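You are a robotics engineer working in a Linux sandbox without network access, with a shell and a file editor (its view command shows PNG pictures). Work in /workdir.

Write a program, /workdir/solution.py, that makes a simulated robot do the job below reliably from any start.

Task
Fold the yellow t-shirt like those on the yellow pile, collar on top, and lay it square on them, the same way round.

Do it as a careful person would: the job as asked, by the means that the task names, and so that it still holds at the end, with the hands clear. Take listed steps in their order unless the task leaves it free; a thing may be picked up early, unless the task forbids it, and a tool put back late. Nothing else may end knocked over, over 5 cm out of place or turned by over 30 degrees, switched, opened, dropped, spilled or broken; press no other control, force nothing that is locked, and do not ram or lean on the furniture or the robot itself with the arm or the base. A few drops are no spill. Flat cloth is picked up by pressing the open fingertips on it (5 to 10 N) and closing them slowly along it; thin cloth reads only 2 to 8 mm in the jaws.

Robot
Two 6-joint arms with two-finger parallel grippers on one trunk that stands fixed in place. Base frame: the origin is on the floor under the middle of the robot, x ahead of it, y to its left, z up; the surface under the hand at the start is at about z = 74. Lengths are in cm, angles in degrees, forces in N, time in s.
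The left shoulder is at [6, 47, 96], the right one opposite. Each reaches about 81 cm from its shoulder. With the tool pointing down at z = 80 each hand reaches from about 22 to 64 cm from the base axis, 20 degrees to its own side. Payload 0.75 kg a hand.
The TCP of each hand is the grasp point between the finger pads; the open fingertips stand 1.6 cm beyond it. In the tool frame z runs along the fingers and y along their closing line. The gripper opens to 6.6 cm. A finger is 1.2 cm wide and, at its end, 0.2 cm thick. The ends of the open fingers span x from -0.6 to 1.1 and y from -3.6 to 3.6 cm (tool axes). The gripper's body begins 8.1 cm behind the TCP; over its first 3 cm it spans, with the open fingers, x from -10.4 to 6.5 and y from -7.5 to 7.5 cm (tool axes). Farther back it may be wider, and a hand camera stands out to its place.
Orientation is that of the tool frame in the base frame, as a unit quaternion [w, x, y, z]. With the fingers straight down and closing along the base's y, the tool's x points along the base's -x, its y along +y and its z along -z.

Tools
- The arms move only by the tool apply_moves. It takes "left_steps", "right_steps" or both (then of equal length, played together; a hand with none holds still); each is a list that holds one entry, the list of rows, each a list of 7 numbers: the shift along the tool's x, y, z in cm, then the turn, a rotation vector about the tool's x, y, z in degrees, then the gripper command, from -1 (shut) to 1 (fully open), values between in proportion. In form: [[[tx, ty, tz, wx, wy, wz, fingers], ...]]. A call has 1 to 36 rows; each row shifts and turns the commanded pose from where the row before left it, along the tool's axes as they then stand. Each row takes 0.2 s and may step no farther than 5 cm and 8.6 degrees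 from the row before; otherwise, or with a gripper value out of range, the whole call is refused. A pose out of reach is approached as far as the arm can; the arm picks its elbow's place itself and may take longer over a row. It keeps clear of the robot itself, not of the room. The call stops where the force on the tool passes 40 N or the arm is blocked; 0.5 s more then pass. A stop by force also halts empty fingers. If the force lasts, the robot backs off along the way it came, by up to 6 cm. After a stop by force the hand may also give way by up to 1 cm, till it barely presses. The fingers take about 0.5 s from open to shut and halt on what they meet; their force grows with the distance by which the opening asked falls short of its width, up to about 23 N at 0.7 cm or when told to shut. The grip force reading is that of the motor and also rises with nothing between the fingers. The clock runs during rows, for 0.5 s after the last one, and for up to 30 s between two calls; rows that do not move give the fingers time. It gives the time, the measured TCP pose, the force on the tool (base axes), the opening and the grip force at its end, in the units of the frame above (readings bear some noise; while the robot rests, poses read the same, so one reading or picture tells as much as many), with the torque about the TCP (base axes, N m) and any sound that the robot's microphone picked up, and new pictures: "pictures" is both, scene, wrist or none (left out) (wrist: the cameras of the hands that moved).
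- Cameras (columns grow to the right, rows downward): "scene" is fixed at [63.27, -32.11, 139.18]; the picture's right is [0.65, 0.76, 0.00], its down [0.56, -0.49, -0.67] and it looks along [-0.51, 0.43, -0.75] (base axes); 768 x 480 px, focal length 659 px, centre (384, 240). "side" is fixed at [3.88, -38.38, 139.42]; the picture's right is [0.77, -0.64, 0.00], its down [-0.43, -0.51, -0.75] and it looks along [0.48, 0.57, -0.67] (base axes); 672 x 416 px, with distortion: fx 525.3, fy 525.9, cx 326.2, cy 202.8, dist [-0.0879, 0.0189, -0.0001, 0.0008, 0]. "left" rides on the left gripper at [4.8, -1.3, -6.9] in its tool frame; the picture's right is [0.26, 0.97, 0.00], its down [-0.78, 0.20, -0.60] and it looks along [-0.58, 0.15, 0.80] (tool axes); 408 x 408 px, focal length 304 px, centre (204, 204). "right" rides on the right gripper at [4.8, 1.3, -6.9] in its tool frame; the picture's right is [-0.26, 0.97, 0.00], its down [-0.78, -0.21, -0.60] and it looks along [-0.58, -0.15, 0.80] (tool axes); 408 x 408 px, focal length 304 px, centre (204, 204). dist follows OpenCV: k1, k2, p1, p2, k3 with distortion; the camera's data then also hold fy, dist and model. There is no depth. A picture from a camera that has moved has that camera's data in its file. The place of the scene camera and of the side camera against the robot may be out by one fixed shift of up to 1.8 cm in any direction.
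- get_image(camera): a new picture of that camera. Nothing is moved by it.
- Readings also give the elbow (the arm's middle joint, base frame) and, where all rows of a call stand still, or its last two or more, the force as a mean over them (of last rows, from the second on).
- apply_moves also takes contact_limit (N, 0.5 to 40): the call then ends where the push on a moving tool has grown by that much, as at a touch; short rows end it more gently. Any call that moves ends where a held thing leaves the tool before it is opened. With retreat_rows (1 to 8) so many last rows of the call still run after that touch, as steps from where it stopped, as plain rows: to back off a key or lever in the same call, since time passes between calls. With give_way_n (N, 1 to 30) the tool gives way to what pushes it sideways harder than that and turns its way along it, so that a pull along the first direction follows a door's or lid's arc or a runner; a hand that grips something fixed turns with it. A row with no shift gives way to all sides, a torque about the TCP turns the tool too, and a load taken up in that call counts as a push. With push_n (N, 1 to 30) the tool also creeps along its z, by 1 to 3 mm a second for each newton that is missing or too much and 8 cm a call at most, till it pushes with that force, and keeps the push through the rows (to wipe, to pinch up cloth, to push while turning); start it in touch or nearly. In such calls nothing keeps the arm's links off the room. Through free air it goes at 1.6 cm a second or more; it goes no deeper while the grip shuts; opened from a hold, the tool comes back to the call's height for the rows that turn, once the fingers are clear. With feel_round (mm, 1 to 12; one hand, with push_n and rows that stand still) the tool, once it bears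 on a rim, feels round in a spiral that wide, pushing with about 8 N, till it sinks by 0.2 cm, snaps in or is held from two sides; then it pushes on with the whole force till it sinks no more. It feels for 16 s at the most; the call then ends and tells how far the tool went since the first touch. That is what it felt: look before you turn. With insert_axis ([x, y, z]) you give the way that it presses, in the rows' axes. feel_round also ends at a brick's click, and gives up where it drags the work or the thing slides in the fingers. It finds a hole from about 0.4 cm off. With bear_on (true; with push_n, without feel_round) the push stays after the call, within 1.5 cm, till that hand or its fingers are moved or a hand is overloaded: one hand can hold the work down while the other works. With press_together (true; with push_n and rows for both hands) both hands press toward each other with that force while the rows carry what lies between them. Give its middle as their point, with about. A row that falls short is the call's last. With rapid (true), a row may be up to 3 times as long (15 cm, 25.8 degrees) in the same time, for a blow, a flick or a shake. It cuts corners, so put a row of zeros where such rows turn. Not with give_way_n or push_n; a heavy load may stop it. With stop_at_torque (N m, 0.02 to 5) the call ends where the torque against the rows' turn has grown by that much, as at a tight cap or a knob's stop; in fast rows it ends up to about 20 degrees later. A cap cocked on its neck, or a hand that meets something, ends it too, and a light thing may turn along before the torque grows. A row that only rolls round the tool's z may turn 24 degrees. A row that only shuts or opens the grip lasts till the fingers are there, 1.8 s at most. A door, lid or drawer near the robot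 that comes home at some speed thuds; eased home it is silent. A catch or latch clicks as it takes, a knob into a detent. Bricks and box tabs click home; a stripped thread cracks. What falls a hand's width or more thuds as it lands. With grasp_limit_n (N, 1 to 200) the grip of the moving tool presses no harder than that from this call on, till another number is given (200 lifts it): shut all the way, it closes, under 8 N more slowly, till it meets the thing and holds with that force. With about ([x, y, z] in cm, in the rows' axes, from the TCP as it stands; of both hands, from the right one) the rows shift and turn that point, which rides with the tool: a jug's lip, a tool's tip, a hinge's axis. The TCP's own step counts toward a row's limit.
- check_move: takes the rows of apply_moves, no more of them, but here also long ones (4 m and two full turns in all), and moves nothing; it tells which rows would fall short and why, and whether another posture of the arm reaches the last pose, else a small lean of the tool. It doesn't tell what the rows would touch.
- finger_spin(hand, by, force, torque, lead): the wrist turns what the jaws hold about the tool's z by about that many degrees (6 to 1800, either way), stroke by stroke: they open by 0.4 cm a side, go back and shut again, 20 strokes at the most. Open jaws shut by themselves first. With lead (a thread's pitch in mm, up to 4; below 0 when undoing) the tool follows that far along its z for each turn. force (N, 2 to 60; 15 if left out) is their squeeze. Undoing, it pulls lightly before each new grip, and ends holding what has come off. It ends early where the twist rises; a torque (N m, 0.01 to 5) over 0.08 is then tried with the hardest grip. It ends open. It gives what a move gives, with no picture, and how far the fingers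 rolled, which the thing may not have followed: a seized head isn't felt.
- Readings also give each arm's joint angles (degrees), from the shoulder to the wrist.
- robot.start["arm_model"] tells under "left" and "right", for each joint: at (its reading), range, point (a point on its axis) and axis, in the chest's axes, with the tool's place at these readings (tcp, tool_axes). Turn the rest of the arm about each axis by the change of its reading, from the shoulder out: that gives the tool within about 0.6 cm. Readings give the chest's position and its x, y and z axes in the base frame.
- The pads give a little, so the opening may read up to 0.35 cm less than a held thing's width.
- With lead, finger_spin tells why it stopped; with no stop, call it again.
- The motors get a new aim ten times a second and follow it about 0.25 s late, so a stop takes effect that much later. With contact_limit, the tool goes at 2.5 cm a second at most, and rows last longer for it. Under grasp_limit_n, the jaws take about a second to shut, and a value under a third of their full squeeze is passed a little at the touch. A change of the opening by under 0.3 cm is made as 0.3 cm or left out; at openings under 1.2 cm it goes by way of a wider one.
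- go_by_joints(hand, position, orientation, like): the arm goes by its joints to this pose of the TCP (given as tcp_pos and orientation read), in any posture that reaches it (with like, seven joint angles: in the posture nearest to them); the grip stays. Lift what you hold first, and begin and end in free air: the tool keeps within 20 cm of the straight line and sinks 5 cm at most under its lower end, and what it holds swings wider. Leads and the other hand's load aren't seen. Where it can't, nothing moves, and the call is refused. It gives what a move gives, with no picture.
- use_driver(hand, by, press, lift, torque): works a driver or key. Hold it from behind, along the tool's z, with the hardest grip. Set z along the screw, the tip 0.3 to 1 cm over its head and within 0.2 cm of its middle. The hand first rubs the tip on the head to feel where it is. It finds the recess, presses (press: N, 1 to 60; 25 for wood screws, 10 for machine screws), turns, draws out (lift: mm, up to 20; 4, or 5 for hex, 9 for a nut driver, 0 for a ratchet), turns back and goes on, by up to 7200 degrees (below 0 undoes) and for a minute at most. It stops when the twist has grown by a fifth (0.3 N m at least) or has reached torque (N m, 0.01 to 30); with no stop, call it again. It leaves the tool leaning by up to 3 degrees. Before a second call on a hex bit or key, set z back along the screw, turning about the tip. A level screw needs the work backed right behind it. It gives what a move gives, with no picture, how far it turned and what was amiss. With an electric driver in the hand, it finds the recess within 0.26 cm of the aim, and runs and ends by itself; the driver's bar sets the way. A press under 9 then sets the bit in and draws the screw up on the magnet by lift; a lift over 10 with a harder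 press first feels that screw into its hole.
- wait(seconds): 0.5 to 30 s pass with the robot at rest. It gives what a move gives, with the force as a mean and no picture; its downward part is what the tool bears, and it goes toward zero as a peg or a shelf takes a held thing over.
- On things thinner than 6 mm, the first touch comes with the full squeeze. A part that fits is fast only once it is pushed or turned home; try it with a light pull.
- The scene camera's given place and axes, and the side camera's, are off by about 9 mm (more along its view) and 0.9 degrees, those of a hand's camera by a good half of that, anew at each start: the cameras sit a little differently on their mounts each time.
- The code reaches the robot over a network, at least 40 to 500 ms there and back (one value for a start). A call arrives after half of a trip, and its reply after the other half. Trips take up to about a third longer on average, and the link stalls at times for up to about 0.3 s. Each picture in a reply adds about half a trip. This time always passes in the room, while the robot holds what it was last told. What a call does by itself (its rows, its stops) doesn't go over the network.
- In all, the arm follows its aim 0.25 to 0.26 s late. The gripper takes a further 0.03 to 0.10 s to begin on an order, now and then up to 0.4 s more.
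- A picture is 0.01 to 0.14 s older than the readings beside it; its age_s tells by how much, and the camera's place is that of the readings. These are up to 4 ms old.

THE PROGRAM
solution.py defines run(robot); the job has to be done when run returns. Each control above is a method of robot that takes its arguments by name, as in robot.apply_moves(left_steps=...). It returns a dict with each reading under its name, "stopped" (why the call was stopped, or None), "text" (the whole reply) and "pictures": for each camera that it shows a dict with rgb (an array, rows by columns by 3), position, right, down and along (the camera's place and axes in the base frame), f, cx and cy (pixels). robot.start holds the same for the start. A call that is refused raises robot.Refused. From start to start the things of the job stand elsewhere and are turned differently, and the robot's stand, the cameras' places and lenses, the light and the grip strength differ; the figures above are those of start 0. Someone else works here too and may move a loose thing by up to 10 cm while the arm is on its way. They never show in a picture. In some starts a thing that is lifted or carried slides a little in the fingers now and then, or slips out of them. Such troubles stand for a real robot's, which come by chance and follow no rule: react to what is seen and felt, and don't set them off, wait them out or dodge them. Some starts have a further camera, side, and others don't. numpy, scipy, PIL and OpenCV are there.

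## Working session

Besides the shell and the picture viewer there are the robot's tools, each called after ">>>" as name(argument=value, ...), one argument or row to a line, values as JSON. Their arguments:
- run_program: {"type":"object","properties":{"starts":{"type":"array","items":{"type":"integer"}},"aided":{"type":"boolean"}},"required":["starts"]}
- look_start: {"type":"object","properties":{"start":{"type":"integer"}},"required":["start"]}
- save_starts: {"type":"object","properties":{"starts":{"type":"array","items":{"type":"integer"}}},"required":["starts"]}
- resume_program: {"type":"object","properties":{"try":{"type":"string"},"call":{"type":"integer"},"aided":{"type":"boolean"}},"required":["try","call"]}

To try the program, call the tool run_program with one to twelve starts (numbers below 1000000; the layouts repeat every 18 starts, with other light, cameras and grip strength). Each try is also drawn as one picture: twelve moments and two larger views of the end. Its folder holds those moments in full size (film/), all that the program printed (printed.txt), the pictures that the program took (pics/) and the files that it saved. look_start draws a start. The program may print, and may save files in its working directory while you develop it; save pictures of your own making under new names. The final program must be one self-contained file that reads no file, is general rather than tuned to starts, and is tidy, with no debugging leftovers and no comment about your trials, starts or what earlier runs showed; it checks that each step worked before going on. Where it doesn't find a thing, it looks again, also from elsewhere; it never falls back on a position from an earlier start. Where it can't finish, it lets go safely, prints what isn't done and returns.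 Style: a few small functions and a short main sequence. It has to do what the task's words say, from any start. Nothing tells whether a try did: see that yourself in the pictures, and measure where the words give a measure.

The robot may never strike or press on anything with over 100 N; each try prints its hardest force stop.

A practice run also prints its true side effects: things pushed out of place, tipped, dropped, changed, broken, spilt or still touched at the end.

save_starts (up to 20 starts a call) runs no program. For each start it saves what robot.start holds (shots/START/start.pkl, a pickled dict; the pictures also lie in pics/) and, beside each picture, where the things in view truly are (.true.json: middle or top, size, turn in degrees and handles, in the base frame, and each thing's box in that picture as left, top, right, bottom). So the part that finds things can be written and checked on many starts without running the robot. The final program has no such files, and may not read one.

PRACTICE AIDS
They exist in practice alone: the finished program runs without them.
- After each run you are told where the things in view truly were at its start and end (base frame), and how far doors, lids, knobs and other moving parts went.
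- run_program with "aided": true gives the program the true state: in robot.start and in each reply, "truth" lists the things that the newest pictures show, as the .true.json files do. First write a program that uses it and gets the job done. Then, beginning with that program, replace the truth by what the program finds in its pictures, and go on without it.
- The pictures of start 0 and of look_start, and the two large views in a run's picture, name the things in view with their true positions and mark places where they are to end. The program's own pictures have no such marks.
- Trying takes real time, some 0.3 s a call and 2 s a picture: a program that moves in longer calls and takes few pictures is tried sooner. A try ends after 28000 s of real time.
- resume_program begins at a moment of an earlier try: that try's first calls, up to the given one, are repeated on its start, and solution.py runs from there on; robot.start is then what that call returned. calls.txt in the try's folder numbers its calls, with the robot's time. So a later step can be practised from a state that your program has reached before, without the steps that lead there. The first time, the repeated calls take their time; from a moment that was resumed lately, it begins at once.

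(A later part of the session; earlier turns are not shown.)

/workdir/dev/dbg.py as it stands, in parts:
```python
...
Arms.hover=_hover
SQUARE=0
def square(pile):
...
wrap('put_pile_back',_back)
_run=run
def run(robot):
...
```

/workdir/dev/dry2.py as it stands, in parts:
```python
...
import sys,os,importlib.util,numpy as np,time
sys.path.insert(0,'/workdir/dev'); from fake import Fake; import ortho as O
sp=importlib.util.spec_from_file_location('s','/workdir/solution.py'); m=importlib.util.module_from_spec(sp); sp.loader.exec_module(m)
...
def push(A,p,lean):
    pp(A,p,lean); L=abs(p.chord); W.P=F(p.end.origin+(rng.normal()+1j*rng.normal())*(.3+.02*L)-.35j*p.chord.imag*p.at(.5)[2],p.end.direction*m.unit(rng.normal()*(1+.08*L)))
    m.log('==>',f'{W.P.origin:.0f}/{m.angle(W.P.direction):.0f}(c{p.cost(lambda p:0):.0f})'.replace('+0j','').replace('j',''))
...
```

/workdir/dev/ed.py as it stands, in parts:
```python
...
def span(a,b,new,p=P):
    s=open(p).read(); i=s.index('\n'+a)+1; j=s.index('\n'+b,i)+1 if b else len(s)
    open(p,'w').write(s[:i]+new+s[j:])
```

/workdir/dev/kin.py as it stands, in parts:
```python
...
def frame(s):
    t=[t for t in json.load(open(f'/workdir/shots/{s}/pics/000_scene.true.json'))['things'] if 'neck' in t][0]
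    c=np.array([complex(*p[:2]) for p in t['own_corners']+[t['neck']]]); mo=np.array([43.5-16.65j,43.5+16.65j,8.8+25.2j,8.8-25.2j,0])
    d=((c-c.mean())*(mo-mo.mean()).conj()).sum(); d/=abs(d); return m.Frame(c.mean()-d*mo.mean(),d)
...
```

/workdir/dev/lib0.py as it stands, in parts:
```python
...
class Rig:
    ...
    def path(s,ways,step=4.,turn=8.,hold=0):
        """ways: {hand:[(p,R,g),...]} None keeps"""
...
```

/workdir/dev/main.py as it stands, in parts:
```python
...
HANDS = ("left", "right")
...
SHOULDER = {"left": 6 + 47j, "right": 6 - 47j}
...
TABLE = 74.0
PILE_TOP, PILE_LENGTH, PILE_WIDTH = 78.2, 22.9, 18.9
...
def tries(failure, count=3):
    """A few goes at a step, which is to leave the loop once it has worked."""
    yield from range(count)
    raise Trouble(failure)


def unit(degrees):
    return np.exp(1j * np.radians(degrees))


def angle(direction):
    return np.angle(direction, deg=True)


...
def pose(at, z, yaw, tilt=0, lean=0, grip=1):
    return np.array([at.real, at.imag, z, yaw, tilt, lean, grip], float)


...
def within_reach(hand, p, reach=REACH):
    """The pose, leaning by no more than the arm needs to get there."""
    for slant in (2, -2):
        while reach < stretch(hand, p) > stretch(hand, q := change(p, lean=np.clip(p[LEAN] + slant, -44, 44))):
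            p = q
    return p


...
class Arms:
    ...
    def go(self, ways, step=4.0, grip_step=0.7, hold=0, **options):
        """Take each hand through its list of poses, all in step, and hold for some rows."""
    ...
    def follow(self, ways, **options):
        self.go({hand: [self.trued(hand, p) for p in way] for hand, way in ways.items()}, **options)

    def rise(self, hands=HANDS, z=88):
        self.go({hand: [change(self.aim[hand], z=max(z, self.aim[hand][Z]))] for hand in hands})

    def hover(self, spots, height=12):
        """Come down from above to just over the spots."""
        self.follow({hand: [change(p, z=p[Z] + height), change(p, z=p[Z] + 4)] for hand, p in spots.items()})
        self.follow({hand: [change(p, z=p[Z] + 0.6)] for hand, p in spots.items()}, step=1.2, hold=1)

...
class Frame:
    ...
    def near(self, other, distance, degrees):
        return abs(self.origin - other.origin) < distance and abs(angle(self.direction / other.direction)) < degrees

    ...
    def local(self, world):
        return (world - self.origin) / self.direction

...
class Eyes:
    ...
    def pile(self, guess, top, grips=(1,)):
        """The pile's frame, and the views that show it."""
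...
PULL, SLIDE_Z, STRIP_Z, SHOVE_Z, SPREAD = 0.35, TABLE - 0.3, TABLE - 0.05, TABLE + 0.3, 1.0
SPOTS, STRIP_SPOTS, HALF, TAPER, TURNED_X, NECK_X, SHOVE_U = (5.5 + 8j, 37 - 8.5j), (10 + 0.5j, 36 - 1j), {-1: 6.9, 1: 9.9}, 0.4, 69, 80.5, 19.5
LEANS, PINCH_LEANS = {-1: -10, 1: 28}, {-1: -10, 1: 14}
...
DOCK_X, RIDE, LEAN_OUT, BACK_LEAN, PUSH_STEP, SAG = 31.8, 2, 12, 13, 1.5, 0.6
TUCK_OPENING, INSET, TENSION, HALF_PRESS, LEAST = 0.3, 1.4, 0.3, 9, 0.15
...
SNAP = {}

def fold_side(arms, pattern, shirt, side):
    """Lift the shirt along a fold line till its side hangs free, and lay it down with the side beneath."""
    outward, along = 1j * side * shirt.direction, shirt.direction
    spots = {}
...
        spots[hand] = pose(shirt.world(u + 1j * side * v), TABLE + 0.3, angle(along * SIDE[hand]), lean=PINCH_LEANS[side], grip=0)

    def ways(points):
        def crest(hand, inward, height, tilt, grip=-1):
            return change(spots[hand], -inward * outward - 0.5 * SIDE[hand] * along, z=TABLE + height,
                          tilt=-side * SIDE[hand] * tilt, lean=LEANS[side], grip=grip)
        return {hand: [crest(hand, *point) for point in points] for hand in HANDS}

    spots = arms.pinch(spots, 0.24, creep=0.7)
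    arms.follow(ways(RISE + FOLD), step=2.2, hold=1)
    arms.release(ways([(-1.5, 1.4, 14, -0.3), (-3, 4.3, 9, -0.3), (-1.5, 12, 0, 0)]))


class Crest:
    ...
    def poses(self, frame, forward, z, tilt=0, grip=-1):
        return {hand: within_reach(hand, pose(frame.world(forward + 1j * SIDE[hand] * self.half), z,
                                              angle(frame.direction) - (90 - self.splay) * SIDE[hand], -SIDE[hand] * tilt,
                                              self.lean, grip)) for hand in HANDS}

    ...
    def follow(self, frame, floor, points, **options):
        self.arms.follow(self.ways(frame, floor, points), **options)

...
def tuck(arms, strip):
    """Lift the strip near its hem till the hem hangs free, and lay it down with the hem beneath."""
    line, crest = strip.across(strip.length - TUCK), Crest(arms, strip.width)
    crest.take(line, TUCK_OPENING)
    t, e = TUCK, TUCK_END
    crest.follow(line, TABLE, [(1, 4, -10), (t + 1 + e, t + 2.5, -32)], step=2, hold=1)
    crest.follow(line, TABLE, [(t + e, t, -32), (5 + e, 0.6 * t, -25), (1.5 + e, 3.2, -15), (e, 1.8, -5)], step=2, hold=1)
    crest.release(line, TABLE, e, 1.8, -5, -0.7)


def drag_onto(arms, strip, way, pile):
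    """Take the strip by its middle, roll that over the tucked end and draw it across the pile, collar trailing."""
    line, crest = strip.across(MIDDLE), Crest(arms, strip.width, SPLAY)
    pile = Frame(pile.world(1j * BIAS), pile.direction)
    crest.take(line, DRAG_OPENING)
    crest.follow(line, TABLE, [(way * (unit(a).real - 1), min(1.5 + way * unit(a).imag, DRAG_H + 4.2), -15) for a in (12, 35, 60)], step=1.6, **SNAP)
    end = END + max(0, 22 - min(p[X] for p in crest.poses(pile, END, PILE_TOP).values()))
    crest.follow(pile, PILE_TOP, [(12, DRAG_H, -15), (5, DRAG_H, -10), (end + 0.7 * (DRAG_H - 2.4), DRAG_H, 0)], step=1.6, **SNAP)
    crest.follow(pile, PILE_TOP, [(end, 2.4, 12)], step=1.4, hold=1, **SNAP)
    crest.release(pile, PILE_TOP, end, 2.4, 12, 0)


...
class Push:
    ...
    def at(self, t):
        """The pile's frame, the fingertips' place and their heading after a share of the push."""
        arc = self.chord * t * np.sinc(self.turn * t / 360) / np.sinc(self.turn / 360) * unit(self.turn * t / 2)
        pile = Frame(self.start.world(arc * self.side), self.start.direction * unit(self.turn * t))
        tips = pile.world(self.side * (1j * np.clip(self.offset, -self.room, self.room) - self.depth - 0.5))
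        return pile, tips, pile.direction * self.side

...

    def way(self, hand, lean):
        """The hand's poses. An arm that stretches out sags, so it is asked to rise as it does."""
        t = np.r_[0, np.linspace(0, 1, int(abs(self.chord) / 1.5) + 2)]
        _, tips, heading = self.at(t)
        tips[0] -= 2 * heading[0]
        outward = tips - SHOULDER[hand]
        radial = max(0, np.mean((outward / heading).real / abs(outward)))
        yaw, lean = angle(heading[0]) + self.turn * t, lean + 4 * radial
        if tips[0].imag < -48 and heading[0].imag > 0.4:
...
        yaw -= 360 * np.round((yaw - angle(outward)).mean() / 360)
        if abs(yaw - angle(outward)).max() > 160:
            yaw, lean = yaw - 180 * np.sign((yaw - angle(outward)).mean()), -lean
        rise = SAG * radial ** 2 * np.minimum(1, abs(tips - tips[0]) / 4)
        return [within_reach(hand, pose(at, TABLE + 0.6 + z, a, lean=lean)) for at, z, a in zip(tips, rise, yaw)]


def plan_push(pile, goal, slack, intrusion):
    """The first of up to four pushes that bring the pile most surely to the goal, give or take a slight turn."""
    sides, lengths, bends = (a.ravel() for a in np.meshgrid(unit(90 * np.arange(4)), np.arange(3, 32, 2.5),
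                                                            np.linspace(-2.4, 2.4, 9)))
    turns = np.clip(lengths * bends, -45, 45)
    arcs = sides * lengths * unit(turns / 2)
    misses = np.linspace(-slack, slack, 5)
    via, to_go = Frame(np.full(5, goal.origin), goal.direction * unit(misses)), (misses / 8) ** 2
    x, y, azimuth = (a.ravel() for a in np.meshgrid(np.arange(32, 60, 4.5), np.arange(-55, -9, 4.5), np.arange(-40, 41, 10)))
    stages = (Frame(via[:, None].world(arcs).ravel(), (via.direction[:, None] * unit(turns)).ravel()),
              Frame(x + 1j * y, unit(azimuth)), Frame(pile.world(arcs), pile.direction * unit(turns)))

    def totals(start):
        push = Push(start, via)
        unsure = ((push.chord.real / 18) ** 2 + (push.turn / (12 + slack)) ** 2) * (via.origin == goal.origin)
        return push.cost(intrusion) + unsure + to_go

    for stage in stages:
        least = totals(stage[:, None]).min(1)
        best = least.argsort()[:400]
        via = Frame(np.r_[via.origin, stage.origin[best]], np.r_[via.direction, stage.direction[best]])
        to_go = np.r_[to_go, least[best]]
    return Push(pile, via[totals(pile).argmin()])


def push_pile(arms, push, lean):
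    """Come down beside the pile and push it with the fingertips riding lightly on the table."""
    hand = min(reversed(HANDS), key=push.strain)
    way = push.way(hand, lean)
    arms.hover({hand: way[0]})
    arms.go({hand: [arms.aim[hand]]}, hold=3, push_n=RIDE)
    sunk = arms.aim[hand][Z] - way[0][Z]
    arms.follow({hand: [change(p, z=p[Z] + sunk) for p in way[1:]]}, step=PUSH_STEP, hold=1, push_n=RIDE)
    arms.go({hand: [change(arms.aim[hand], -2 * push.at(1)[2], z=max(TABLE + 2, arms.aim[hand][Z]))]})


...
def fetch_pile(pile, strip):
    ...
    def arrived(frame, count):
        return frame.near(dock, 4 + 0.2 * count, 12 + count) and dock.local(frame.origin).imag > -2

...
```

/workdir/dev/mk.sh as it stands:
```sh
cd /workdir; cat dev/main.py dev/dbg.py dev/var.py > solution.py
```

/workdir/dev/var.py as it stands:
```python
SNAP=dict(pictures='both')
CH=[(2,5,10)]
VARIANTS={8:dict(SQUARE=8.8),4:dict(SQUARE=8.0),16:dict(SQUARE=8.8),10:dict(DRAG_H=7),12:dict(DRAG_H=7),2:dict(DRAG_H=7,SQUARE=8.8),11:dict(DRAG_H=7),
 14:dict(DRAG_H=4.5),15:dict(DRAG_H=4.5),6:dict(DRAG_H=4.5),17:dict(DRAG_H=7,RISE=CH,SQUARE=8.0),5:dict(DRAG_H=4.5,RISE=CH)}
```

```bash
cd /workdir; python3 - <<'E'
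import sys; sys.path.insert(0,'/workdir/dev'); from ed import *
rep('''    for hand, u, v in (("left", pattern.shoulder + 3.5, HALF[side]), ("right", pattern.length - 2.8, HALF[side] - TAPER)):''',
'''    for hand, u, v in zip(HANDS, (pattern.shoulder + 3.5, pattern.length - HEM_IN), HALF[side]):''')
rep('SPOTS, STRIP_SPOTS, HALF, TAPER, TURNED_X, NECK_X, SHOVE_U = (5.5 + 8j, 37 - 8.5j), (10 + 0.5j, 36 - 1j), {-1: 6.9, 1: 9.9}, 0.4,','SPOTS, STRIP_SPOTS, HALF, HEM_IN, TURNED_X, NECK_X, SHOVE_U = (5.5 + 8j, 37 - 8.5j), (10 + 0.5j, 36 - 1j), {-1: (6.9, 7.7), 1: (9.9, 8.3)}, 2.4,')
rep('= 0.3, 1.4, 0.3, 9, 0.15','= 0.3, 1.4, 0.3, 9, 0.24')
rep('(t + 1 + e, t + 2.5, -32)]','(t + 2 + e, t + TUCK_LIFT, -32)]')
rep('SNAP = {}','''TUCK_LIFT, DRAG = 4.5, [(12, 11, -15), (5, 11, -10), (-3.5, 11, 0)]
SNAP = {}''')
span('    crest.follow(line, TABLE, [(way *','    crest.follow(pile, PILE_TOP, [(end, 2.4','''    crest.follow(line, TABLE, [(way * (unit(a).real - 1), 1.5 + way * unit(a).imag, -15) for a in (12, 35, 60)], step=1.6)
    end = END + max(0, 21 - min(p[X] for p in crest.poses(pile, END, PILE_TOP).values()))
    arms.holding = crest.poses(pile, end, PILE_TOP + 0.9, 14)
    crest.follow(pile, PILE_TOP, DRAG, step=1.6)
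''')
rep('[(end, 2.4, 12)], step=1.4, hold=1, **SNAP)','[(end, 2.4, 14)], step=1.4, hold=1)')
rep('end, 2.4, 12, 0)','end, 2.4, 14, 0)')
rep('def way(self, hand, lean):','def way(self, hand, lean, gap):')
rep('''        tips[0] -= 2 * heading[0]
''','''        if tips[0].imag < -46 and heading[0].imag > 0.4:
            lean, gap = min(lean, 2), gap - 1  # there is little room beyond the pile
        tips[0] -= gap * heading[0]
''')
rep('''        if tips[0].imag < -48 and heading[0].imag > 0.4:
            lean = min(lean, 4)  # there is little room beyond the pile
''','')
rep('''    way = push.way(hand, lean)
    arms.hover({hand: way[0]})
    arms.go({hand: [arms.aim[hand]]}, hold=3, push_n=RIDE)
''','''    for gap in tries("the fingers find no room beside the pile", 2):
        way = push.way(hand, lean, 2.8 + 2 * gap)
        arms.hover({hand: way[0]})
        arms.go({hand: [arms.aim[hand]]}, hold=7, push_n=SETTLE)
        if arms.aim[hand][Z] < TABLE + 1.5:
            break
        arms.rise([hand])
''')
rep('TUCK_LIFT, DRAG = 4.5,','SETTLE, TUCK_LIFT, DRAG = 5, 4.5,')
rep('''        return frame.near(dock, 4 + 0.2 * count, 12 + count) and dock.local(frame.origin).imag > -2''','''        miss = dock.local(frame.origin)
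        return frame.near(dock, 4 + 0.2 * count, 12 + count) and miss.imag > -2 and miss.real > -1.5 - 0.1 * count''')
rep('TUCK, TUCK_END, DRAG_H, DRAG_OPENING, SPLAY, MIDDLE, END, BIAS = 9.5, -0.5, 11, 0, 20, 20.5, -9.5, 1.0','TUCK, TUCK_END, DRAG_OPENING, SPLAY, MIDDLE, END, BIAS = 9.5, -0.5, 0, 20, 20.5, -9.7, 0.7')
span('SQUARE=0','_run=run','','/workdir/dev/dbg.py')
open('dev/var.py','w').write('''B=[(12,11,-15),(5,10.5,-10),(-2,6.5,0)]; C=[(12,12.5,-15),(4,12,-10),(-3,7,0)]
VARIANTS={0:dict(),11:dict(),15:dict(),12:dict(TUCK_LIFT=6),1:dict(DRAG=B),2:dict(DRAG=B),4:dict(DRAG=B),14:dict(DRAG=B,TUCK_LIFT=6),
 3:dict(DRAG=C),16:dict(DRAG=C),17:dict(DRAG=C,TUCK_LIFT=6),13:dict(DRAG=C)}
''')
E
sh dev/mk.sh; python3 dev/dry2.py 0 11 15 12 1 2 4 14 3 16 17 13 | grep -v '^LIMIT \(lay\|drag\).*\]$' | cut -c1-170; grep -E 'fold_side' runs/022_start12/log.txt | grep -v '^LOOK' | sed 's/  */ /g; s/fold_sides*.//g; s/pinch.//' | grep ' l \[\|FIT' | cut -c1-130 | head -24
```

```text
== 0 37.2 -45.5 33  33-30/4(c4)  31-8/3(c4)  30-0/-2(c4)  31-18/8(c3)  36-39/15(c3)  38-46/27(c4)  5s
== 11 58.3 -47.7 1  49-29/46(c8)  41-22/59(c3)  32-10/12(c7)  32-1/3(c4)  36-15/22(c3)  44-30/37(c3)  54-48/13(c4)  58-48/9(c4)  6s
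== 15 51.7 -41.6 -23  32-36/-6(c19)  32-15/5(c3)  32+1/1(c4)  35-14/31(c4)  40-37/-9(c6)
LIMIT slide/push_pile/hover right [ 47.6 -18.8  22.  -39.3  26.1 -40.3  19.5] [ 55.4   3.1  50.9  -7.4 108.   94.9  24.7]
LIMIT slide/push_pile/hover right [ 51.    3.1  21.6 -55.9  19.2  94.9  19.6] [ 51.3  11.6  22.  -39.3  26.1 112.5  19.6]
LIMIT put_pile_back/slide/push_pile right [ 51.   11.6  21.6 -55.9  19.2 112.5  19.6] [ 51.   11.6  21.6 -55.9  19.2 112.5  19.6]
LIMIT put_pile_back/slide/push_pile right [ 28.2  11.6  21.6 -55.9  19.2  78.2  19.6] [ 51.   23.9  34.4 -32.2  28.5 112.5  36.4]  51-42/-21(c6)  5s
== 12 41.6 -41.2 8  36-26/28(c3)  33-9/4(c4)  32+1/-1(c3)  35-17/23(c3)  42-42/4(c4)  4s
== 1 42.4 -41.2 -31  40-47/-17(c4)  36-26/27(c5)  32-8/0(c3)  32-0/2(c3)  37-15/33(c4)  42-43/-15(c7)  5s
== 2 34.1 -44 15  31-16/-5(c5)  32/1(c3)  31-15/-5(c3)  33-35/12(c3)  34-44/16(c3)  4s
== 4 57.6 -51.8 -27  57-55/-20(c3)  51-37/40(c30)  36-21/40(c3)  31-9/2(c5)  31-0/-2(c4)
LIMIT put_pile_back/slide/push_pile left [ 71.7  44.2  49.9 -10.8  37.2   9.3  21.4] [ 72.   47.9  51.9 -10.   40.3  10.6  22.3]  36-15/26(c4)
LIMIT put_pile_back/slide/rise left [ 72.   33.3  49.9 -10.8  37.2   6.8  21.4] [72.  44.2 51.4 -8.2 53.1 10.6 21.4]
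LIMIT put_pile_back/slide left [ 55.4  -5.7  48.7 -14.3  53.1 -40.3  21.4] [ 72.   33.3  51.4  -6.  108.    6.8  23.9]  44-30/39(c3)  50-50/-6(c6)  58-52/-20(c4)  7s
== 14 37.1 -38.7 2  35-20/11(c4)  32-0/6(c4)  34-16/1(c3)  35-30/11(c3)  37-38/-0(c4)  4s
== 3 44.6 -45.1 -23  44-48/-16(c3)  41-33/29(c8)  33-10/17(c5)  31/-0(c3)
LIMIT put_pile_back/slide/push_pile left [ 72.9  48.9  52.9 -10.6  47.7  24.7  20.9] [73.6 53.  54.7 -9.8 51.2 26.4 22.1]  37-14/36(c5)
LIMIT put_pile_back/slide/rise left [ 73.6  39.2  52.9 -10.6  47.7  23.2  20.9] [73.6 48.9 54.4 -8.7 63.3 26.4 20.9]
LIMIT put_pile_back/slide left [ 55.4  -5.7  49.8 -14.3  63.3 -40.3  20.9] [ 73.6  39.2  54.4  -5.8 108.   23.2  24.1]  45-32/9(c4)  43-45/-15(c4)  7s
== 16 39 -47.8 -13  37-28/27(c4)  33-9/-3(c4)  31-0/-3(c4)  34-15/24(c4)  40-38/11(c4)  39-48/-8(c5)  6s
== 17 36.3 -45 -28  37-27/18(c7)  32-10/16(c4)  31-0/-2(c4)  34-15/28(c4)  38-37/-11(c4)  36-44/-19(c3)  6s
== 13 35.8 -37.7 32  30-14/-3(c5)  31-0/-3(c5)  29-18/-2(c4)  33-36/28(c6)  35-38/26(c4)  5s|
 12 hover t=35 l [ 36. 17.7 78.3 -85.3 0.1 -5.4 0. ] off [ 0.1 -0.5 0.6 -0.2 0.2 0.6] F [-0.4 0.7 2.1] w 3.3 
 13 hover t=37 l [ 36. 17.7 74.9 -85.1 0.2 -5.5 0. ] off [ 0.2 -0.4 0.6 -0.2 0.3 0.7] F [-0.9 -1.2 2. ] w 3.3 
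 14 shut_on t=38 l [ 36. 17.7 74.9 -85.1 0.2 -5.5 0. ] off [ 0.3 -0.4 -0.7 -0.3 0.6 0.9] F [-2.5 1.6 14.3] w 3.33 
 15 shut_on t=46 l [ 36.4 17.3 74.2 -85.3 0.8 -4.6 -1. ] off [-0. 0.1 0. 0. -0.1 -0.1] F [-0.9 -1.3 8.6] w 0.51 
 16 t=52 l [ 34.5 18.1 75.3 -84.4 12.9 -5.4 -1. ] off [-0.3 0.2 -0.3 -0.1 -0.1 -0.5] F [-1.4 -0.3 0.9] w 0.31 
 17 release t=54 l [ 34.5 18.1 86. -85.7 -0.2 -5.3 0. ] off [-0.5 0.5 -1.3 0.2 -1. -1.9] F [ 0.4 -0.5 -2.5] w 3.3 
 19 cloth/views t=58 l [ 28. 24. 115. -92. 11. -8. 1.] off [ 0.1 -0.3 -1.2 0.2 -1.2 -1.1] F [ 0.1 -0.1 -2. ] w 6.6 
FIT locate_by_half 40.0+22.3j -89.0 misfit 0.84 from 39.5+22.7j -86.4
 20 hover t=61 l [ 49.9 18.3 78.3 -86.9 2.1 17.7 0. ] off [ 0.1 0.3 -0.4 0.2 -0.4 -0.3] F [-0.2 -0.7 1.9] w 3.3 
 21 hover t=62 l [ 49.9 18.3 74.9 -86.7 2.2 17.5 0. ] off [ 0.1 0.3 -0. 0.3 -0.1 -0.1] F [-1.5 3. 4.9] w 3.3 
 22 shut_on t=64 l [ 49.9 18.3 74.9 -86.7 2.2 17.5 0. ] off [ 0.1 0.3 -0.1 0.4 -0.1 -0.1] F [-3.8 3.4 7.9] w 3.3 
 23 shut_on t=72 l [ 50.1 18.7 74.8 -86.2 2.1 17.4 -1. ] off [ 0.1 -0.2 0. -0.1 0.2 0.3] F [-0.9 1.6 8.8] w 0.2 
 24 t=73 l [ 50.2 18.5 76.4 -86.4 2.3 17.7 -0.2] off [-0.4 0.2 -1.6 0.1 -1.3 -0.7] F [ 4.4 -2.3 -0.2] w 2.62 
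 25 hover t=74 l [ 50. 17.6 78.3 -86.9 2.1 17.7 0.3] off [-1. 0.6 -2.4 0.1 -2.4 -1.5] F [ 1. 0.2 -2.3] w 4.32 
 26 hover t=75 l [ 50. 17.6 74.9 -86.7 2.1 17.5 0.3] off [-0.3 0.2 -0.1 0. -0.8 -0.3] F [-4.5 2.6 8.1] w 4.32 
 27 shut_on t=77 l [ 50. 17.6 74.9 -86.7 2.1 17.5 0.3] off [-0.1 0.1 -0.1 0.1 -0.5 -0.2] F [-4.8 3.5 9.4] w 4.32 
 28 shut_on t=85 l [ 49.9 17.7 74.8 -86.6 1.6 17.3 -1. ] off [ 0.2 -0.2 -0. 0.2 0.7 0.4] F [ 0.5 0.3 10.3] w 0.61 
 29 t=91 l [ 51.4 18.2 75.3 -86.5 -11.6 30.8 -1. ] off [-0.4 -0.1 -0.2 -0.1 -1.5 -0.2] F [1.1 0.5 7.7] w 0.37 
 30 release t=94 l [ 51.4 18.2 86. -86.3 2.2 31.2 0. ] off [-0.5 0.2 -2. -0.4 -2.3 -1.4] F [ 5.3 -1.1 -1.8] w 3.33 
 32 cloth/views t=98 l [ 28. 24. 115. -92. 11. -8. 1.] off [ 0.2 -0.6 -1. -0.6 -1.4 -1.7] F [ 0.8 -0.7 -1.4] w 6.56 
```

```bash
cd /workdir; python3 - <<'E'
import sys; sys.path.insert(0,'/workdir/dev'); from ed import *
span('    def way(self, hand','def plan_push','''    def way(self, hand, lean, gap):
        """The hand's poses, from a gap before the pile. It leans back as far as the robot and the wall leave room."""
        t = np.r_[0, np.linspace(0, 1, int(abs(self.chord) / 1.5) + 2)]
        _, tips, heading = self.at(t)
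        room = min((tips[0].real - 25) / max(heading[0].real, 0.1), (tips[0].imag + 51) / max(heading[0].imag, 0.1))
        tips[0] -= (gap - 0.8 * (room < 0)) * heading[0]
        outward = tips - SHOULDER[hand]
        radial = max(0, np.mean((outward / heading).real / abs(outward)))
        yaw, lean = angle(heading[0]) + self.turn * t, min(lean + 4 * radial, max(4, 2.7 * room))
        yaw -= 360 * np.round((yaw - angle(outward)).mean() / 360)
        if abs(yaw - angle(outward)).max() > 160:
            yaw, lean = yaw - 180 * np.sign((yaw - angle(outward)).mean()), -lean
        rise = SAG * radial ** 2 * np.minimum(1, abs(tips - tips[0]) / 4)  # an arm that stretches out sags
        return [within_reach(hand, pose(at, TABLE + 0.6 + z, a, lean=lean)) for at, z, a in zip(tips, rise, yaw)]


''')
E
sh dev/mk.sh; python3 dev/dry2.py 15 4 3 17 1| grep -v '^LIMIT \(lay\|drag\).*\]$' | cut -c1-170; cp dev/main.py dev/main_024.py
```

```text
== 15 51.7 -41.6 -23  33-35/-13(c19)  33-21/10(c3)  30-0/-5(c4)  30-6/-4(c6)  32/-2(c4)  37-17/31(c4)  42-39/-12(c5)  51-42/-23(c5)  7s
== 4 57.6 -51.8 -27  56-55/-19(c3)  52-38/44(c25)  40-24/44(c3)  32-7/10(c5)  32+1/1(c3)  35-12/25(c3)  44-32/31(c4)  50-52/-5(c4)  57-53/-17(c5)  8s
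== 3 44.6 -45.1 -23  43-48/-15(c3)  42-33/34(c6)  31-11/11(c4)  31+1/0(c5)  36-17/30(c4)  43-37/12(c4)  44-48/-13(c4)  45-45/-24(c3)  7s
== 17 36.3 -45 -28  36-28/22(c7)  32-9/2(c3)  31-0/1(c3)  33-13/23(c3)  37-37/-4(c4)  36-45/-19(c3)  6s
== 1 42.4 -41.2 -31  40-46/-19(c4)  36-23/28(c7)  31-9/1(c4)  32+1/-0(c3)
LIMIT put_pile_back/slide/push_pile left [ 54.   24.5  34.9 -13.9  24.  -59.5  21.2] [73.6 52.  54.1 19.9 48.9 24.7 26.5]
LIMIT put_pile_back/slide/push_pile left [ 73.6  48.1  52.3 -14.9  45.7  24.7  20.1] [ 74.3  52.   54.1 -13.9  48.9  26.8  21.3]  37-13/40(c4)
LIMIT put_pile_back/slide/rise left [ 74.3  38.   52.3 -14.9  45.7  22.2  20.1] [ 74.3  48.1  53.7 -12.2  61.1  26.8  20.1]
LIMIT put_pile_back/slide left [ 55.4  -5.7  49.4 -14.3  61.1 -40.3  20.1] [ 74.3  38.   53.7  -7.5 108.   22.2  23.9]  43-30/2(c4)  41-44/-18(c3)  7s|
```

>>> run_program(
  starts=[0,11,15,12,1,2,4,14,3,16,17,13],
  aided=true,
)

```text
start 0: the program ran to its end; ended at 310 s after 111 calls; force stops 0; side effects: none; picture: runs/024_start0/film.png
truly, at the start (base frame, cm): yellow t-shirt middle [42.2, -7.2, 74.2], its own corners (two of the hem, then the upper outer ends) [[66.1, -22.8, 74.2], [64.6, 10.4, 74.2], [29.6, 17.4, 74.3], [31.9, -33.0, 74.3]], the middle of its top edge [21.9, -8.2, 74.2], 100% lying open; folded yellow t-shirt middle [37.2, -45.5, 77.1], turned -57.0 degrees; letter cube middle [26.1, 32.8, 75.6], turned -86.0 degrees; round bead middle [30.5, 35.2, 75.7], turned -74.0 degrees; folded yellow t-shirt middle [37.5, -46.6, 75.0], turned -59.0 degrees; beadable pen middle [40.8, 40.0, 83.0], turned -90.0 degrees; letter cube middle [26.1, 37.6, 75.6], turned -90.0 degrees; end ball middle [30.5, 40.0, 75.7], turned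 -90.0 degrees; pin board middle [28.3, 40.0, 74.7], turned -90.0 degrees; letter cube middle [26.1, 42.4, 75.6], turned -94.0 degrees; round bead middle [30.5, 44.8, 75.7], turned -82.0 degrees; letter cube middle [26.1, 47.2, 75.6], turned -98.0 degrees
truly, at the end (base frame, cm): yellow t-shirt middle [37.0, -46.8, 79.6], its own corners (two of the hem, then the upper outer ends) [[44.5, -40.6, 79.0], [42.3, -48.3, 79.5], [39.3, -40.9, 79.5], [43.6, -47.1, 78.8]], the middle of its top edge [47.4, -44.0, 77.5], 27% lying open; folded yellow t-shirt middle [35.0, -46.7, 77.1], turned -67.0 degrees; letter cube middle [26.1, 32.8, 75.6], turned -86.0 degrees; round bead middle [30.5, 35.2, 75.7], turned -74.0 degrees; beadable pen middle [40.8, 40.0, 83.0], turned -90.0 degrees; folded yellow t-shirt middle [36.2, -46.3, 75.0], turned -67.0 degrees; letter cube middle [26.1, 37.6, 75.6], turned -90.0 degrees; end ball middle [30.5, 40.0, 75.7], turned -90.0 degrees

start 11: the program ran to its end; ended at 406 s after 161 calls; force stops 2, the hardest at 40 N; side effects: none; picture: runs/024_start11/film.png
truly, at the start (base frame, cm): yellow t-shirt middle [46.7, -8.0, 74.2], its own corners (two of the hem, then the upper outer ends) [[70.7, -23.4, 74.2], [68.9, 9.8, 74.2], [33.9, 16.6, 74.3], [36.5, -33.8, 74.3]], the middle of its top edge [26.4, -9.1, 74.2], 100% lying open; letter cube middle [31.1, 27.8, 75.6], turned -86.0 degrees; round bead middle [35.5, 30.2, 75.7], turned -74.0 degrees; folded yellow t-shirt middle [58.3, -47.7, 77.1], turned -89.0 degrees; letter cube middle [31.1, 32.6, 75.6], turned -90.0 degrees; beadable pen middle [45.8, 35.0, 83.0], turned -90.0 degrees; folded yellow t-shirt middle [58.2, -48.5, 75.0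], turned -91.0 degrees; end ball middle [35.5, 35.0, 75.7], turned -90.0 degrees; pin board middle [33.3, 35.0, 74.7], turned -90.0 degrees; letter cube middle [31.1, 37.4, 75.6], turned -94.0 degrees; round bead middle [35.5, 39.8, 75.7], turned -82.0 degrees; letter cube middle [31.1, 42.2, 75.6], turned -98.0 degrees
truly, at the end (base frame, cm): yellow t-shirt middle [55.3, -46.8, 79.1], its own corners (two of the hem, then the upper outer ends) [[62.6, -38.2, 77.0], [64.5, -50.4, 79.4], [59.8, -43.5, 79.5], [58.8, -45.9, 79.7]], the middle of its top edge [66.2, -47.3, 78.3], 29% lying open; letter cube middle [31.1, 27.8, 75.6], turned -86.0 degrees; letter cube middle [31.1, 32.6, 75.6], turned -90.0 degrees; round bead middle [35.5, 30.2, 75.7], turned -74.0 degrees; beadable pen middle [45.8, 35.0, 83.0], turned -90.0 degrees; end ball middle [35.5, 35.0, 75.7], turned -90.0 degrees; letter cube middle [31.1, 37.4, 75.6], turned -94.0 degrees; pin board middle [33.3, 35.0, 74.7], turned -90.0 degrees; round bead middle [35.5, 39.8, 75.7], turned -82.0 degrees
A move was cut short: stopped in row 3 (right hand): the force on the tool passed its limit at 40 N (the readings are from after the stop); the commanded pose is now the measured one

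start 15: the program ran to its end; ended at 370 s after 126 calls; force stops 0; side effects: none; picture: runs/024_start15/film.png
truly, at the start (base frame, cm): yellow t-shirt middle [41.7, 2.0, 74.2], its own corners (two of the hem, then the upper outer ends) [[65.7, -13.4, 74.2], [63.9, 19.8, 74.2], [28.9, 26.6, 74.3], [31.5, -23.8, 74.3]], the middle of its top edge [21.4, 0.9, 74.2], 100% lying open; letter cube middle [26.1, 37.8, 75.6], turned -86.0 degrees; round bead middle [30.5, 40.2, 75.7], turned -74.0 degrees; letter cube middle [26.1, 42.6, 75.6], turned -90.0 degrees; end ball middle [30.5, 45.0, 75.7], turned -90.0 degrees; pin board middle [28.3, 45.0, 74.7], turned -90.0 degrees; letter cube middle [26.1, 47.4, 75.6], turned -94.0 degrees
truly, at the end (base frame, cm): yellow t-shirt middle [49.4, -39.6, 79.5], its own corners (two of the hem, then the upper outer ends) [[59.0, -34.0, 79.1], [54.6, -46.3, 79.0], [54.9, -38.8, 79.7], [52.5, -37.8, 79.6]], the middle of its top edge [60.3, -43.7, 78.3], 30% lying open; letter cube middle [26.1, 37.8, 75.6], turned -86.0 degrees; round bead middle [30.5, 40.2, 75.7], turned -74.0 degrees

start 12: the program ran to its end; ended at 312 s after 118 calls; force stops 0; side effects: none; picture: runs/024_start12/film.png
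truly, at the start (base frame, cm): yellow t-shirt middle [41.7, 2.0, 74.2], its own corners (two of the hem, then the upper outer ends) [[65.7, -13.5, 74.2], [63.9, 19.8, 74.2], [28.9, 26.6, 74.3], [31.5, -23.8, 74.3]], the middle of its top edge [21.4, 0.9, 74.2], 100% lying open; letter cube middle [26.1, 37.8, 75.6], turned -86.0 degrees; round bead middle [30.5, 40.2, 75.7], turned -74.0 degrees; beadable pen middle [40.8, 45.0, 83.0], turned -90.0 degrees; letter cube middle [26.1, 42.6, 75.6], turned -90.0 degrees; folded yellow t-shirt middle [41.6, -41.2, 77.1], turned -82.0 degrees; pin board middle [28.3, 45.0, 74.7], turned -90.0 degrees; folded yellow t-shirt middle [41.8, -41.4, 75.0], turned -84.0 degrees; round bead middle [30.5, 49.8, 75.7], turned -82.0 degrees
truly, at the end (base frame, cm): yellow t-shirt middle [39.7, -40.2, 79.5], its own corners (two of the hem, then the upper outer ends) [[44.3, -35.4, 79.2], [43.1, -41.4, 79.5], [44.7, -35.7, 79.7], [45.5, -44.4, 78.8]], the middle of its top edge [52.2, -40.4, 78.3], 29% lying open; folded yellow t-shirt middle [40.6, -40.7, 77.1], turned -87.0 degrees; letter cube middle [26.1, 37.8, 75.6], turned -86.0 degrees; round bead middle [30.5, 40.2, 75.7], turned -74.0 degrees; beadable pen middle [40.8, 45.0, 83.0], turned -90.0 degrees; letter cube middle [26.1, 42.6, 75.6], turned -90.0 degrees; folded yellow t-shirt middle [42.1, -40.0, 75.0], turned -87.0 degrees

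start 1: the program ran to its end; ended at 387 s after 147 calls; force stops 1, the hardest at 40 N; side effects: none; picture: runs/024_start1/film.png
truly, at the start (base frame, cm): yellow t-shirt middle [41.7, 2.0, 74.2], its own corners (two of the hem, then the upper outer ends) [[65.7, -13.5, 74.2], [63.9, 19.8, 74.2], [28.9, 26.6, 74.3], [31.5, -23.8, 74.3]], the middle of its top edge [21.4, 0.9, 74.2], 100% lying open; letter cube middle [26.1, 37.8, 75.6], turned -86.0 degrees; round bead middle [30.5, 40.2, 75.7], turned -74.0 degrees; folded yellow t-shirt middle [42.4, -41.2, 77.1], turned -121.0 degrees; beadable pen middle [40.8, 45.0, 83.0], turned -90.0 degrees; folded yellow t-shirt middle [41.7, -41.4, 75.0], turned -124.0 degrees; letter cube middle [26.1, 42.6, 75.6], turned -90.0 degrees; end ball middle [30.5, 45.0, 75.7], turned -90.0 degrees; pin board middle [28.3, 45.0, 74.7], turned -90.0 degrees; letter cube middle [26.1, 47.4, 75.6], turned -94.0 degrees; round bead middle [30.5, 49.8, 75.7], turned -82.0 degrees; letter cube middle [26.1, 52.2, 75.6], turned -98.0 degrees
truly, at the end (base frame, cm): yellow t-shirt middle [42.2, -41.3, 79.6], its own corners (two of the hem, then the upper outer ends) [[49.9, -39.6, 79.7], [49.3, -47.2, 79.2], [47.5, -39.6, 80.3], [44.9, -42.5, 80.4]], the middle of its top edge [51.3, -46.4, 78.3], 27% lying open; folded yellow t-shirt middle [41.1, -41.0, 77.1], turned -115.0 degrees; letter cube middle [26.1, 37.8, 75.6], turned -86.0 degrees; folded yellow t-shirt middle [42.4, -42.2, 75.0], turned -115.0 degrees; round bead middle [30.5, 40.2, 75.7], turned -74.0 degrees
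A move was cut short: stopped in row 3 (right hand): the force on the tool passed its limit at 40 N (the readings are from after the stop); the commanded pose is now the measured one
A move was cut short: an arm cannot follow its way

start 2: the program ran to its end; ended at 283 s after 105 calls; force stops 0; side effects: none; picture: runs/024_start2/film.png
truly, at the start (base frame, cm): yellow t-shirt middle [41.7, 2.0, 74.2], its own corners (two of the hem, then the upper outer ends) [[65.7, -13.4, 74.2], [63.9, 19.8, 74.2], [28.9, 26.6, 74.3], [31.5, -23.8, 74.3]], the middle of its top edge [21.4, 0.9, 74.2], 100% lying open; letter cube middle [26.1, 37.8, 75.6], turned -86.0 degrees; round bead middle [30.5, 40.2, 75.7], turned -74.0 degrees; beadable pen middle [40.8, 45.0, 83.0], turned -90.0 degrees; folded yellow t-shirt middle [34.1, -44.0, 77.1], turned -75.0 degrees; letter cube middle [26.1, 42.6, 75.6], turned -90.0 degrees; end ball middle [30.5, 45.0, 75.7], turned -90.0 degrees; folded yellow t-shirt middle [34.3, -44.3, 75.0], turned -77.0 degrees; pin board middle [28.3, 45.0, 74.7], turned -90.0 degrees; letter cube middle [26.1, 47.4, 75.6], turned -94.0 degrees; round bead middle [30.5, 49.8, 75.7], turned -82.0 degrees
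truly, at the end (base frame, cm): yellow t-shirt middle [32.9, -44.5, 79.4], its own corners (two of the hem, then the upper outer ends) [[39.2, -36.5, 79.1], [38.6, -49.8, 79.2], [36.3, -38.7, 79.4], [38.5, -46.7, 80.1]], the middle of its top edge [44.3, -42.9, 78.3], 29% lying open; folded yellow t-shirt middle [34.7, -44.4, 77.1], turned -76.0 degrees; folded yellow t-shirt middle [34.5, -43.1, 75.0], turned -74.0 degrees; letter cube middle [26.1, 37.8, 75.6], turned -86.0 degrees; round bead middle [30.5, 40.2, 75.7], turned -74.0 degrees; beadable pen middle [40.8, 45.0, 83.0], turned -90.0 degrees; letter cube middle [26.1, 42.6, 75.6], turned -90.0 degrees

start 4: the program ran to its end; ended at 382 s after 141 calls; force stops 0; side effects: none; picture: runs/024_start4/film.png
truly, at the start (base frame, cm): yellow t-shirt middle [46.7, -8.0, 74.2], its own corners (two of the hem, then the upper outer ends) [[70.7, -23.4, 74.2], [68.9, 9.8, 74.2], [33.9, 16.6, 74.3], [36.5, -33.8, 74.3]], the middle of its top edge [26.4, -9.1, 74.2], 100% lying open; letter cube middle [31.1, 27.8, 75.6], turned -86.0 degrees; round bead middle [35.5, 30.2, 75.7], turned -74.0 degrees; letter cube middle [31.1, 32.6, 75.6], turned -90.0 degrees; folded yellow t-shirt middle [57.6, -51.8, 77.1], turned -117.0 degrees; folded yellow t-shirt middle [56.9, -52.0, 75.0], turned -119.0 degrees; end ball middle [35.5, 35.0, 75.7], turned -90.0 degrees
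truly, at the end (base frame, cm): yellow t-shirt middle [57.2, -51.4, 79.4], its own corners (two of the hem, then the upper outer ends) [[62.6, -50.2, 80.4], [57.1, -56.8, 79.1], [62.2, -49.6, 81.0], [60.6, -58.6, 79.2]], the middle of its top edge [67.4, -56.2, 77.6], 28% lying open; letter cube middle [31.1, 27.8, 75.6], turned -86.0 degrees; letter cube middle [31.1, 32.6, 75.6], turned -90.0 degrees; round bead middle [35.5, 30.2, 75.7], turned -74.0 degrees; beadable pen middle [45.8, 35.0, 83.0], turned -90.0 degrees; end ball middle [35.5, 35.0, 75.7], turned -90.0 degrees; letter cube middle [31.1, 37.4, 75.6], turned -94.0 degrees; pin board middle [33.3, 35.0, 74.7], turned -90.0 degrees; round bead middle [35.5, 39.8, 75.7], turned -82.0 degrees
Not done: the pile is not to be seen

start 14: the program ran to its end; ended at 299 s after 102 calls; force stops 0; side effects: none; picture: runs/024_start14/film.png
truly, at the start (base frame, cm): yellow t-shirt middle [41.7, 2.0, 74.2], its own corners (two of the hem, then the upper outer ends) [[65.7, -13.5, 74.2], [63.9, 19.8, 74.2], [28.9, 26.6, 74.3], [31.5, -23.8, 74.3]], the middle of its top edge [21.4, 0.9, 74.2], 100% lying open; letter cube middle [26.1, 37.8, 75.6], turned -86.0 degrees; round bead middle [30.5, 40.2, 75.7], turned -74.0 degrees; beadable pen middle [40.8, 45.0, 83.0], turned -90.0 degrees; letter cube middle [26.1, 42.6, 75.6], turned -90.0 degrees; end ball middle [30.5, 45.0, 75.7], turned -90.0 degrees; pin board middle [28.3, 45.0, 74.7], turned -90.0 degrees; letter cube middle [26.1, 47.4, 75.6], turned -94.0 degrees; round bead middle [30.5, 49.8, 75.7], turned -82.0 degrees; letter cube middle [26.1, 52.2, 75.6], turned -98.0 degrees; folded yellow t-shirt middle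 [37.1, -38.7, 77.1], turned -88.0 degrees
truly, at the end (base frame, cm): yellow t-shirt middle [35.2, -37.8, 79.4], its own corners (two of the hem, then the upper outer ends) [[35.8, -30.3, 79.3], [43.7, -39.9, 79.1], [38.2, -31.7, 80.3], [37.9, -39.0, 80.0]], the middle of its top edge [46.7, -36.3, 78.3], 28% lying open; folded yellow t-shirt middle [35.5, -38.6, 77.1], turned -83.0 degrees; letter cube middle [26.1, 37.8, 75.6], turned -86.0 degrees; folded yellow t-shirt middle [37.2, -37.2, 75.0], turned -82.0 degrees; round bead middle [30.5, 40.2, 75.7], turned -74.0 degrees; beadable pen middle [40.8, 45.0, 83.0], turned -90.0 degrees; letter cube middle [26.1, 42.6, 75.6], turned -90.0 degrees

start 3: the program ran to its end; ended at 359 s after 129 calls; force stops 0; side effects: none; picture: runs/024_start3/film.png
truly, at the start (base frame, cm): yellow t-shirt middle [41.7, -3.0, 74.2], its own corners (two of the hem, then the upper outer ends) [[65.7, -18.5, 74.2], [63.9, 14.8, 74.2], [28.9, 21.6, 74.3], [31.5, -28.8, 74.3]], the middle of its top edge [21.4, -4.1, 74.2], 100% lying open; folded yellow t-shirt middle [44.6, -45.1, 77.1], turned -113.0 degrees; folded yellow t-shirt middle [44.0, -45.3, 75.0], turned -115.0 degrees; letter cube middle [26.1, 32.8, 75.6], turned -86.0 degrees; round bead middle [30.5, 35.2, 75.7], turned -74.0 degrees; letter cube middle [26.1, 37.6, 75.6], turned -90.0 degrees; beadable pen middle [40.8, 40.0, 83.0], turned -90.0 degrees; end ball middle [30.5, 40.0, 75.7], turned -90.0 degrees; pin board middle [28.3, 40.0, 74.7], turned -90.0 degrees
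truly, at the end (base frame, cm): yellow t-shirt middle [41.4, -44.7, 79.3], its own corners (two of the hem, then the upper outer ends) [[50.8, -43.2, 78.9], [45.6, -51.0, 79.0], [48.9, -41.3, 79.6], [45.9, -50.3, 78.9]], the middle of its top edge [52.4, -49.5, 78.3], 30% lying open; beadable pen middle [40.8, 40.0, 83.0], turned -90.0 degrees; end ball middle [30.5, 40.0, 75.7], turned -90.0 degrees; folded yellow t-shirt middle [44.6, -44.7, 77.1], turned -108.0 degrees; letter cube middle [26.1, 42.4, 75.6], turned -94.0 degrees; pin board middle [28.3, 40.0, 74.7], turned -90.0 degrees

start 16: the program ran to its end; ended at 324 s after 111 calls; force stops 0; side effects: none; picture: runs/024_start16/film.png
truly, at the start (base frame, cm): yellow t-shirt middle [41.7, -3.0, 74.2], its own corners (two of the hem, then the upper outer ends) [[65.7, -18.5, 74.2], [63.9, 14.8, 74.2], [28.9, 21.6, 74.3], [31.5, -28.8, 74.3]], the middle of its top edge [21.4, -4.1, 74.2], 100% lying open; letter cube middle [26.1, 32.8, 75.6], turned -86.0 degrees; round bead middle [30.5, 35.2, 75.7], turned -74.0 degrees; beadable pen middle [40.8, 40.0, 83.0], turned -90.0 degrees; letter cube middle [26.1, 37.6, 75.6], turned -90.0 degrees; end ball middle [30.5, 40.0, 75.7], turned -90.0 degrees; pin board middle [28.3, 40.0, 74.7], turned -90.0 degrees; letter cube middle [26.1, 42.4, 75.6], turned -94.0 degrees; round bead middle [30.5, 44.8, 75.7], turned -82.0 degrees; letter cube middle [26.1, 47.2, 75.6], turned -98.0 degrees; folded yellow t-shirt middle [39.0, -47.8, 77.1], turned -103.0 degrees
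truly, at the end (base frame, cm): yellow t-shirt middle [37.1, -47.1, 79.6], its own corners (two of the hem, then the upper outer ends) [[46.0, -46.0, 79.1], [43.3, -53.5, 79.3], [41.6, -44.7, 79.5], [38.1, -49.7, 80.1]], the middle of its top edge [47.5, -51.3, 78.3], 28% lying open; folded yellow t-shirt middle [38.6, -48.4, 77.1], turned -106.0 degrees; letter cube middle [26.1, 32.8, 75.6], turned -86.0 degrees; beadable pen middle [40.8, 40.0, 83.0], turned -90.0 degrees; round bead middle [30.5, 35.2, 75.7], turned -74.0 degrees; letter cube middle [26.1, 37.6, 75.6], turned -90.0 degrees; folded yellow t-shirt middle [38.8, -47.7, 75.0], turned -108.0 degrees; end ball middle [30.5, 40.0, 75.7], turned -90.0 degrees; letter cube middle [26.1, 42.4, 75.6], turned -94.0 degrees; pin board middle [28.3, 40.0, 74.7], turned -90.0 degrees

start 17: the program ran to its end; ended at 394 s after 130 calls; force stops 0; side effects: none; picture: runs/024_start17/film.png
truly, at the start (base frame, cm): yellow t-shirt middle [41.7, -3.0, 74.2], its own corners (two of the hem, then the upper outer ends) [[65.7, -18.5, 74.2], [63.9, 14.8, 74.2], [28.9, 21.6, 74.3], [31.5, -28.8, 74.3]], the middle of its top edge [21.4, -4.1, 74.2], 100% lying open; folded yellow t-shirt middle [36.3, -45.0, 77.1], turned -118.0 degrees; folded yellow t-shirt middle [35.6, -45.2, 75.0], turned -120.0 degrees; letter cube middle [26.1, 32.8, 75.6], turned -86.0 degrees; round bead middle [30.5, 35.2, 75.7], turned -74.0 degrees; letter cube middle [26.1, 37.6, 75.6], turned -90.0 degrees; beadable pen middle [40.8, 40.0, 83.0], turned -90.0 degrees; end ball middle [30.5, 40.0, 75.7], turned -90.0 degrees; pin board middle [28.3, 40.0, 74.7], turned -90.0 degrees; letter cube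 middle [26.1, 42.4, 75.6], turned -94.0 degrees
truly, at the end (base frame, cm): yellow t-shirt middle [34.6, -43.9, 79.6], its own corners (two of the hem, then the upper outer ends) [[40.2, -42.5, 80.1], [40.9, -48.0, 79.1], [42.7, -42.0, 80.3], [37.8, -42.3, 80.2]], the middle of its top edge [45.0, -47.8, 78.3], 27% lying open; folded yellow t-shirt middle [35.9, -45.1, 77.1], turned -111.0 degrees; letter cube middle [26.1, 32.8, 75.6], turned -86.0 degrees; beadable pen middle [40.8, 40.0, 83.0], turned -90.0 degrees; round bead middle [30.5, 35.2, 75.7], turned -74.0 degrees; letter cube middle [26.1, 37.6, 75.6], turned -90.0 degrees; folded yellow t-shirt middle [36.3, -43.9, 75.0], turned -115.0 degrees; end ball middle [30.5, 40.0, 75.7], turned -90.0 degrees; letter cube middle [26.1, 42.4, 75.6], turned -94.0 degrees
A move was cut short: stopped in row 1 (left hand): the arm was blocked (hand on the robot's body); the commanded pose is now the measured one

start 13: the program ran to its end; ended at 320 s after 109 calls; force stops 0; side effects: none; picture: runs/024_start13/film.png
truly, at the start (base frame, cm): yellow t-shirt middle [41.7, 2.0, 74.2], its own corners (two of the hem, then the upper outer ends) [[65.7, -13.5, 74.2], [63.9, 19.8, 74.2], [28.9, 26.6, 74.3], [31.5, -23.8, 74.3]], the middle of its top edge [21.4, 0.9, 74.2], 100% lying open; folded yellow t-shirt middle [35.8, -37.7, 77.1], turned -58.0 degrees; folded yellow t-shirt middle [36.1, -38.9, 75.0], turned -61.0 degrees; letter cube middle [26.1, 37.8, 75.6], turned -86.0 degrees; round bead middle [30.5, 40.2, 75.7], turned -74.0 degrees; letter cube middle [26.1, 42.6, 75.6], turned -90.0 degrees
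truly, at the end (base frame, cm): yellow t-shirt middle [34.3, -38.1, 79.3], its own corners (two of the hem, then the upper outer ends) [[40.6, -31.1, 79.1], [40.3, -42.3, 79.2], [35.6, -32.0, 79.5], [40.3, -39.2, 79.1]], the middle of its top edge [44.1, -31.8, 78.3], 30% lying open; folded yellow t-shirt middle [35.2, -38.2, 77.1], turned -61.0 degrees; letter cube middle [26.1, 37.8, 75.6], turned -86.0 degrees; folded yellow t-shirt middle [35.5, -37.7, 75.0], turned -62.0 degrees; round bead middle [30.5, 40.2, 75.7], turned -74.0 degrees; beadable pen middle [40.8, 45.0, 83.0], turned -90.0 degrees; letter cube middle [26.1, 42.6, 75.6], turned -90.0 degrees
```

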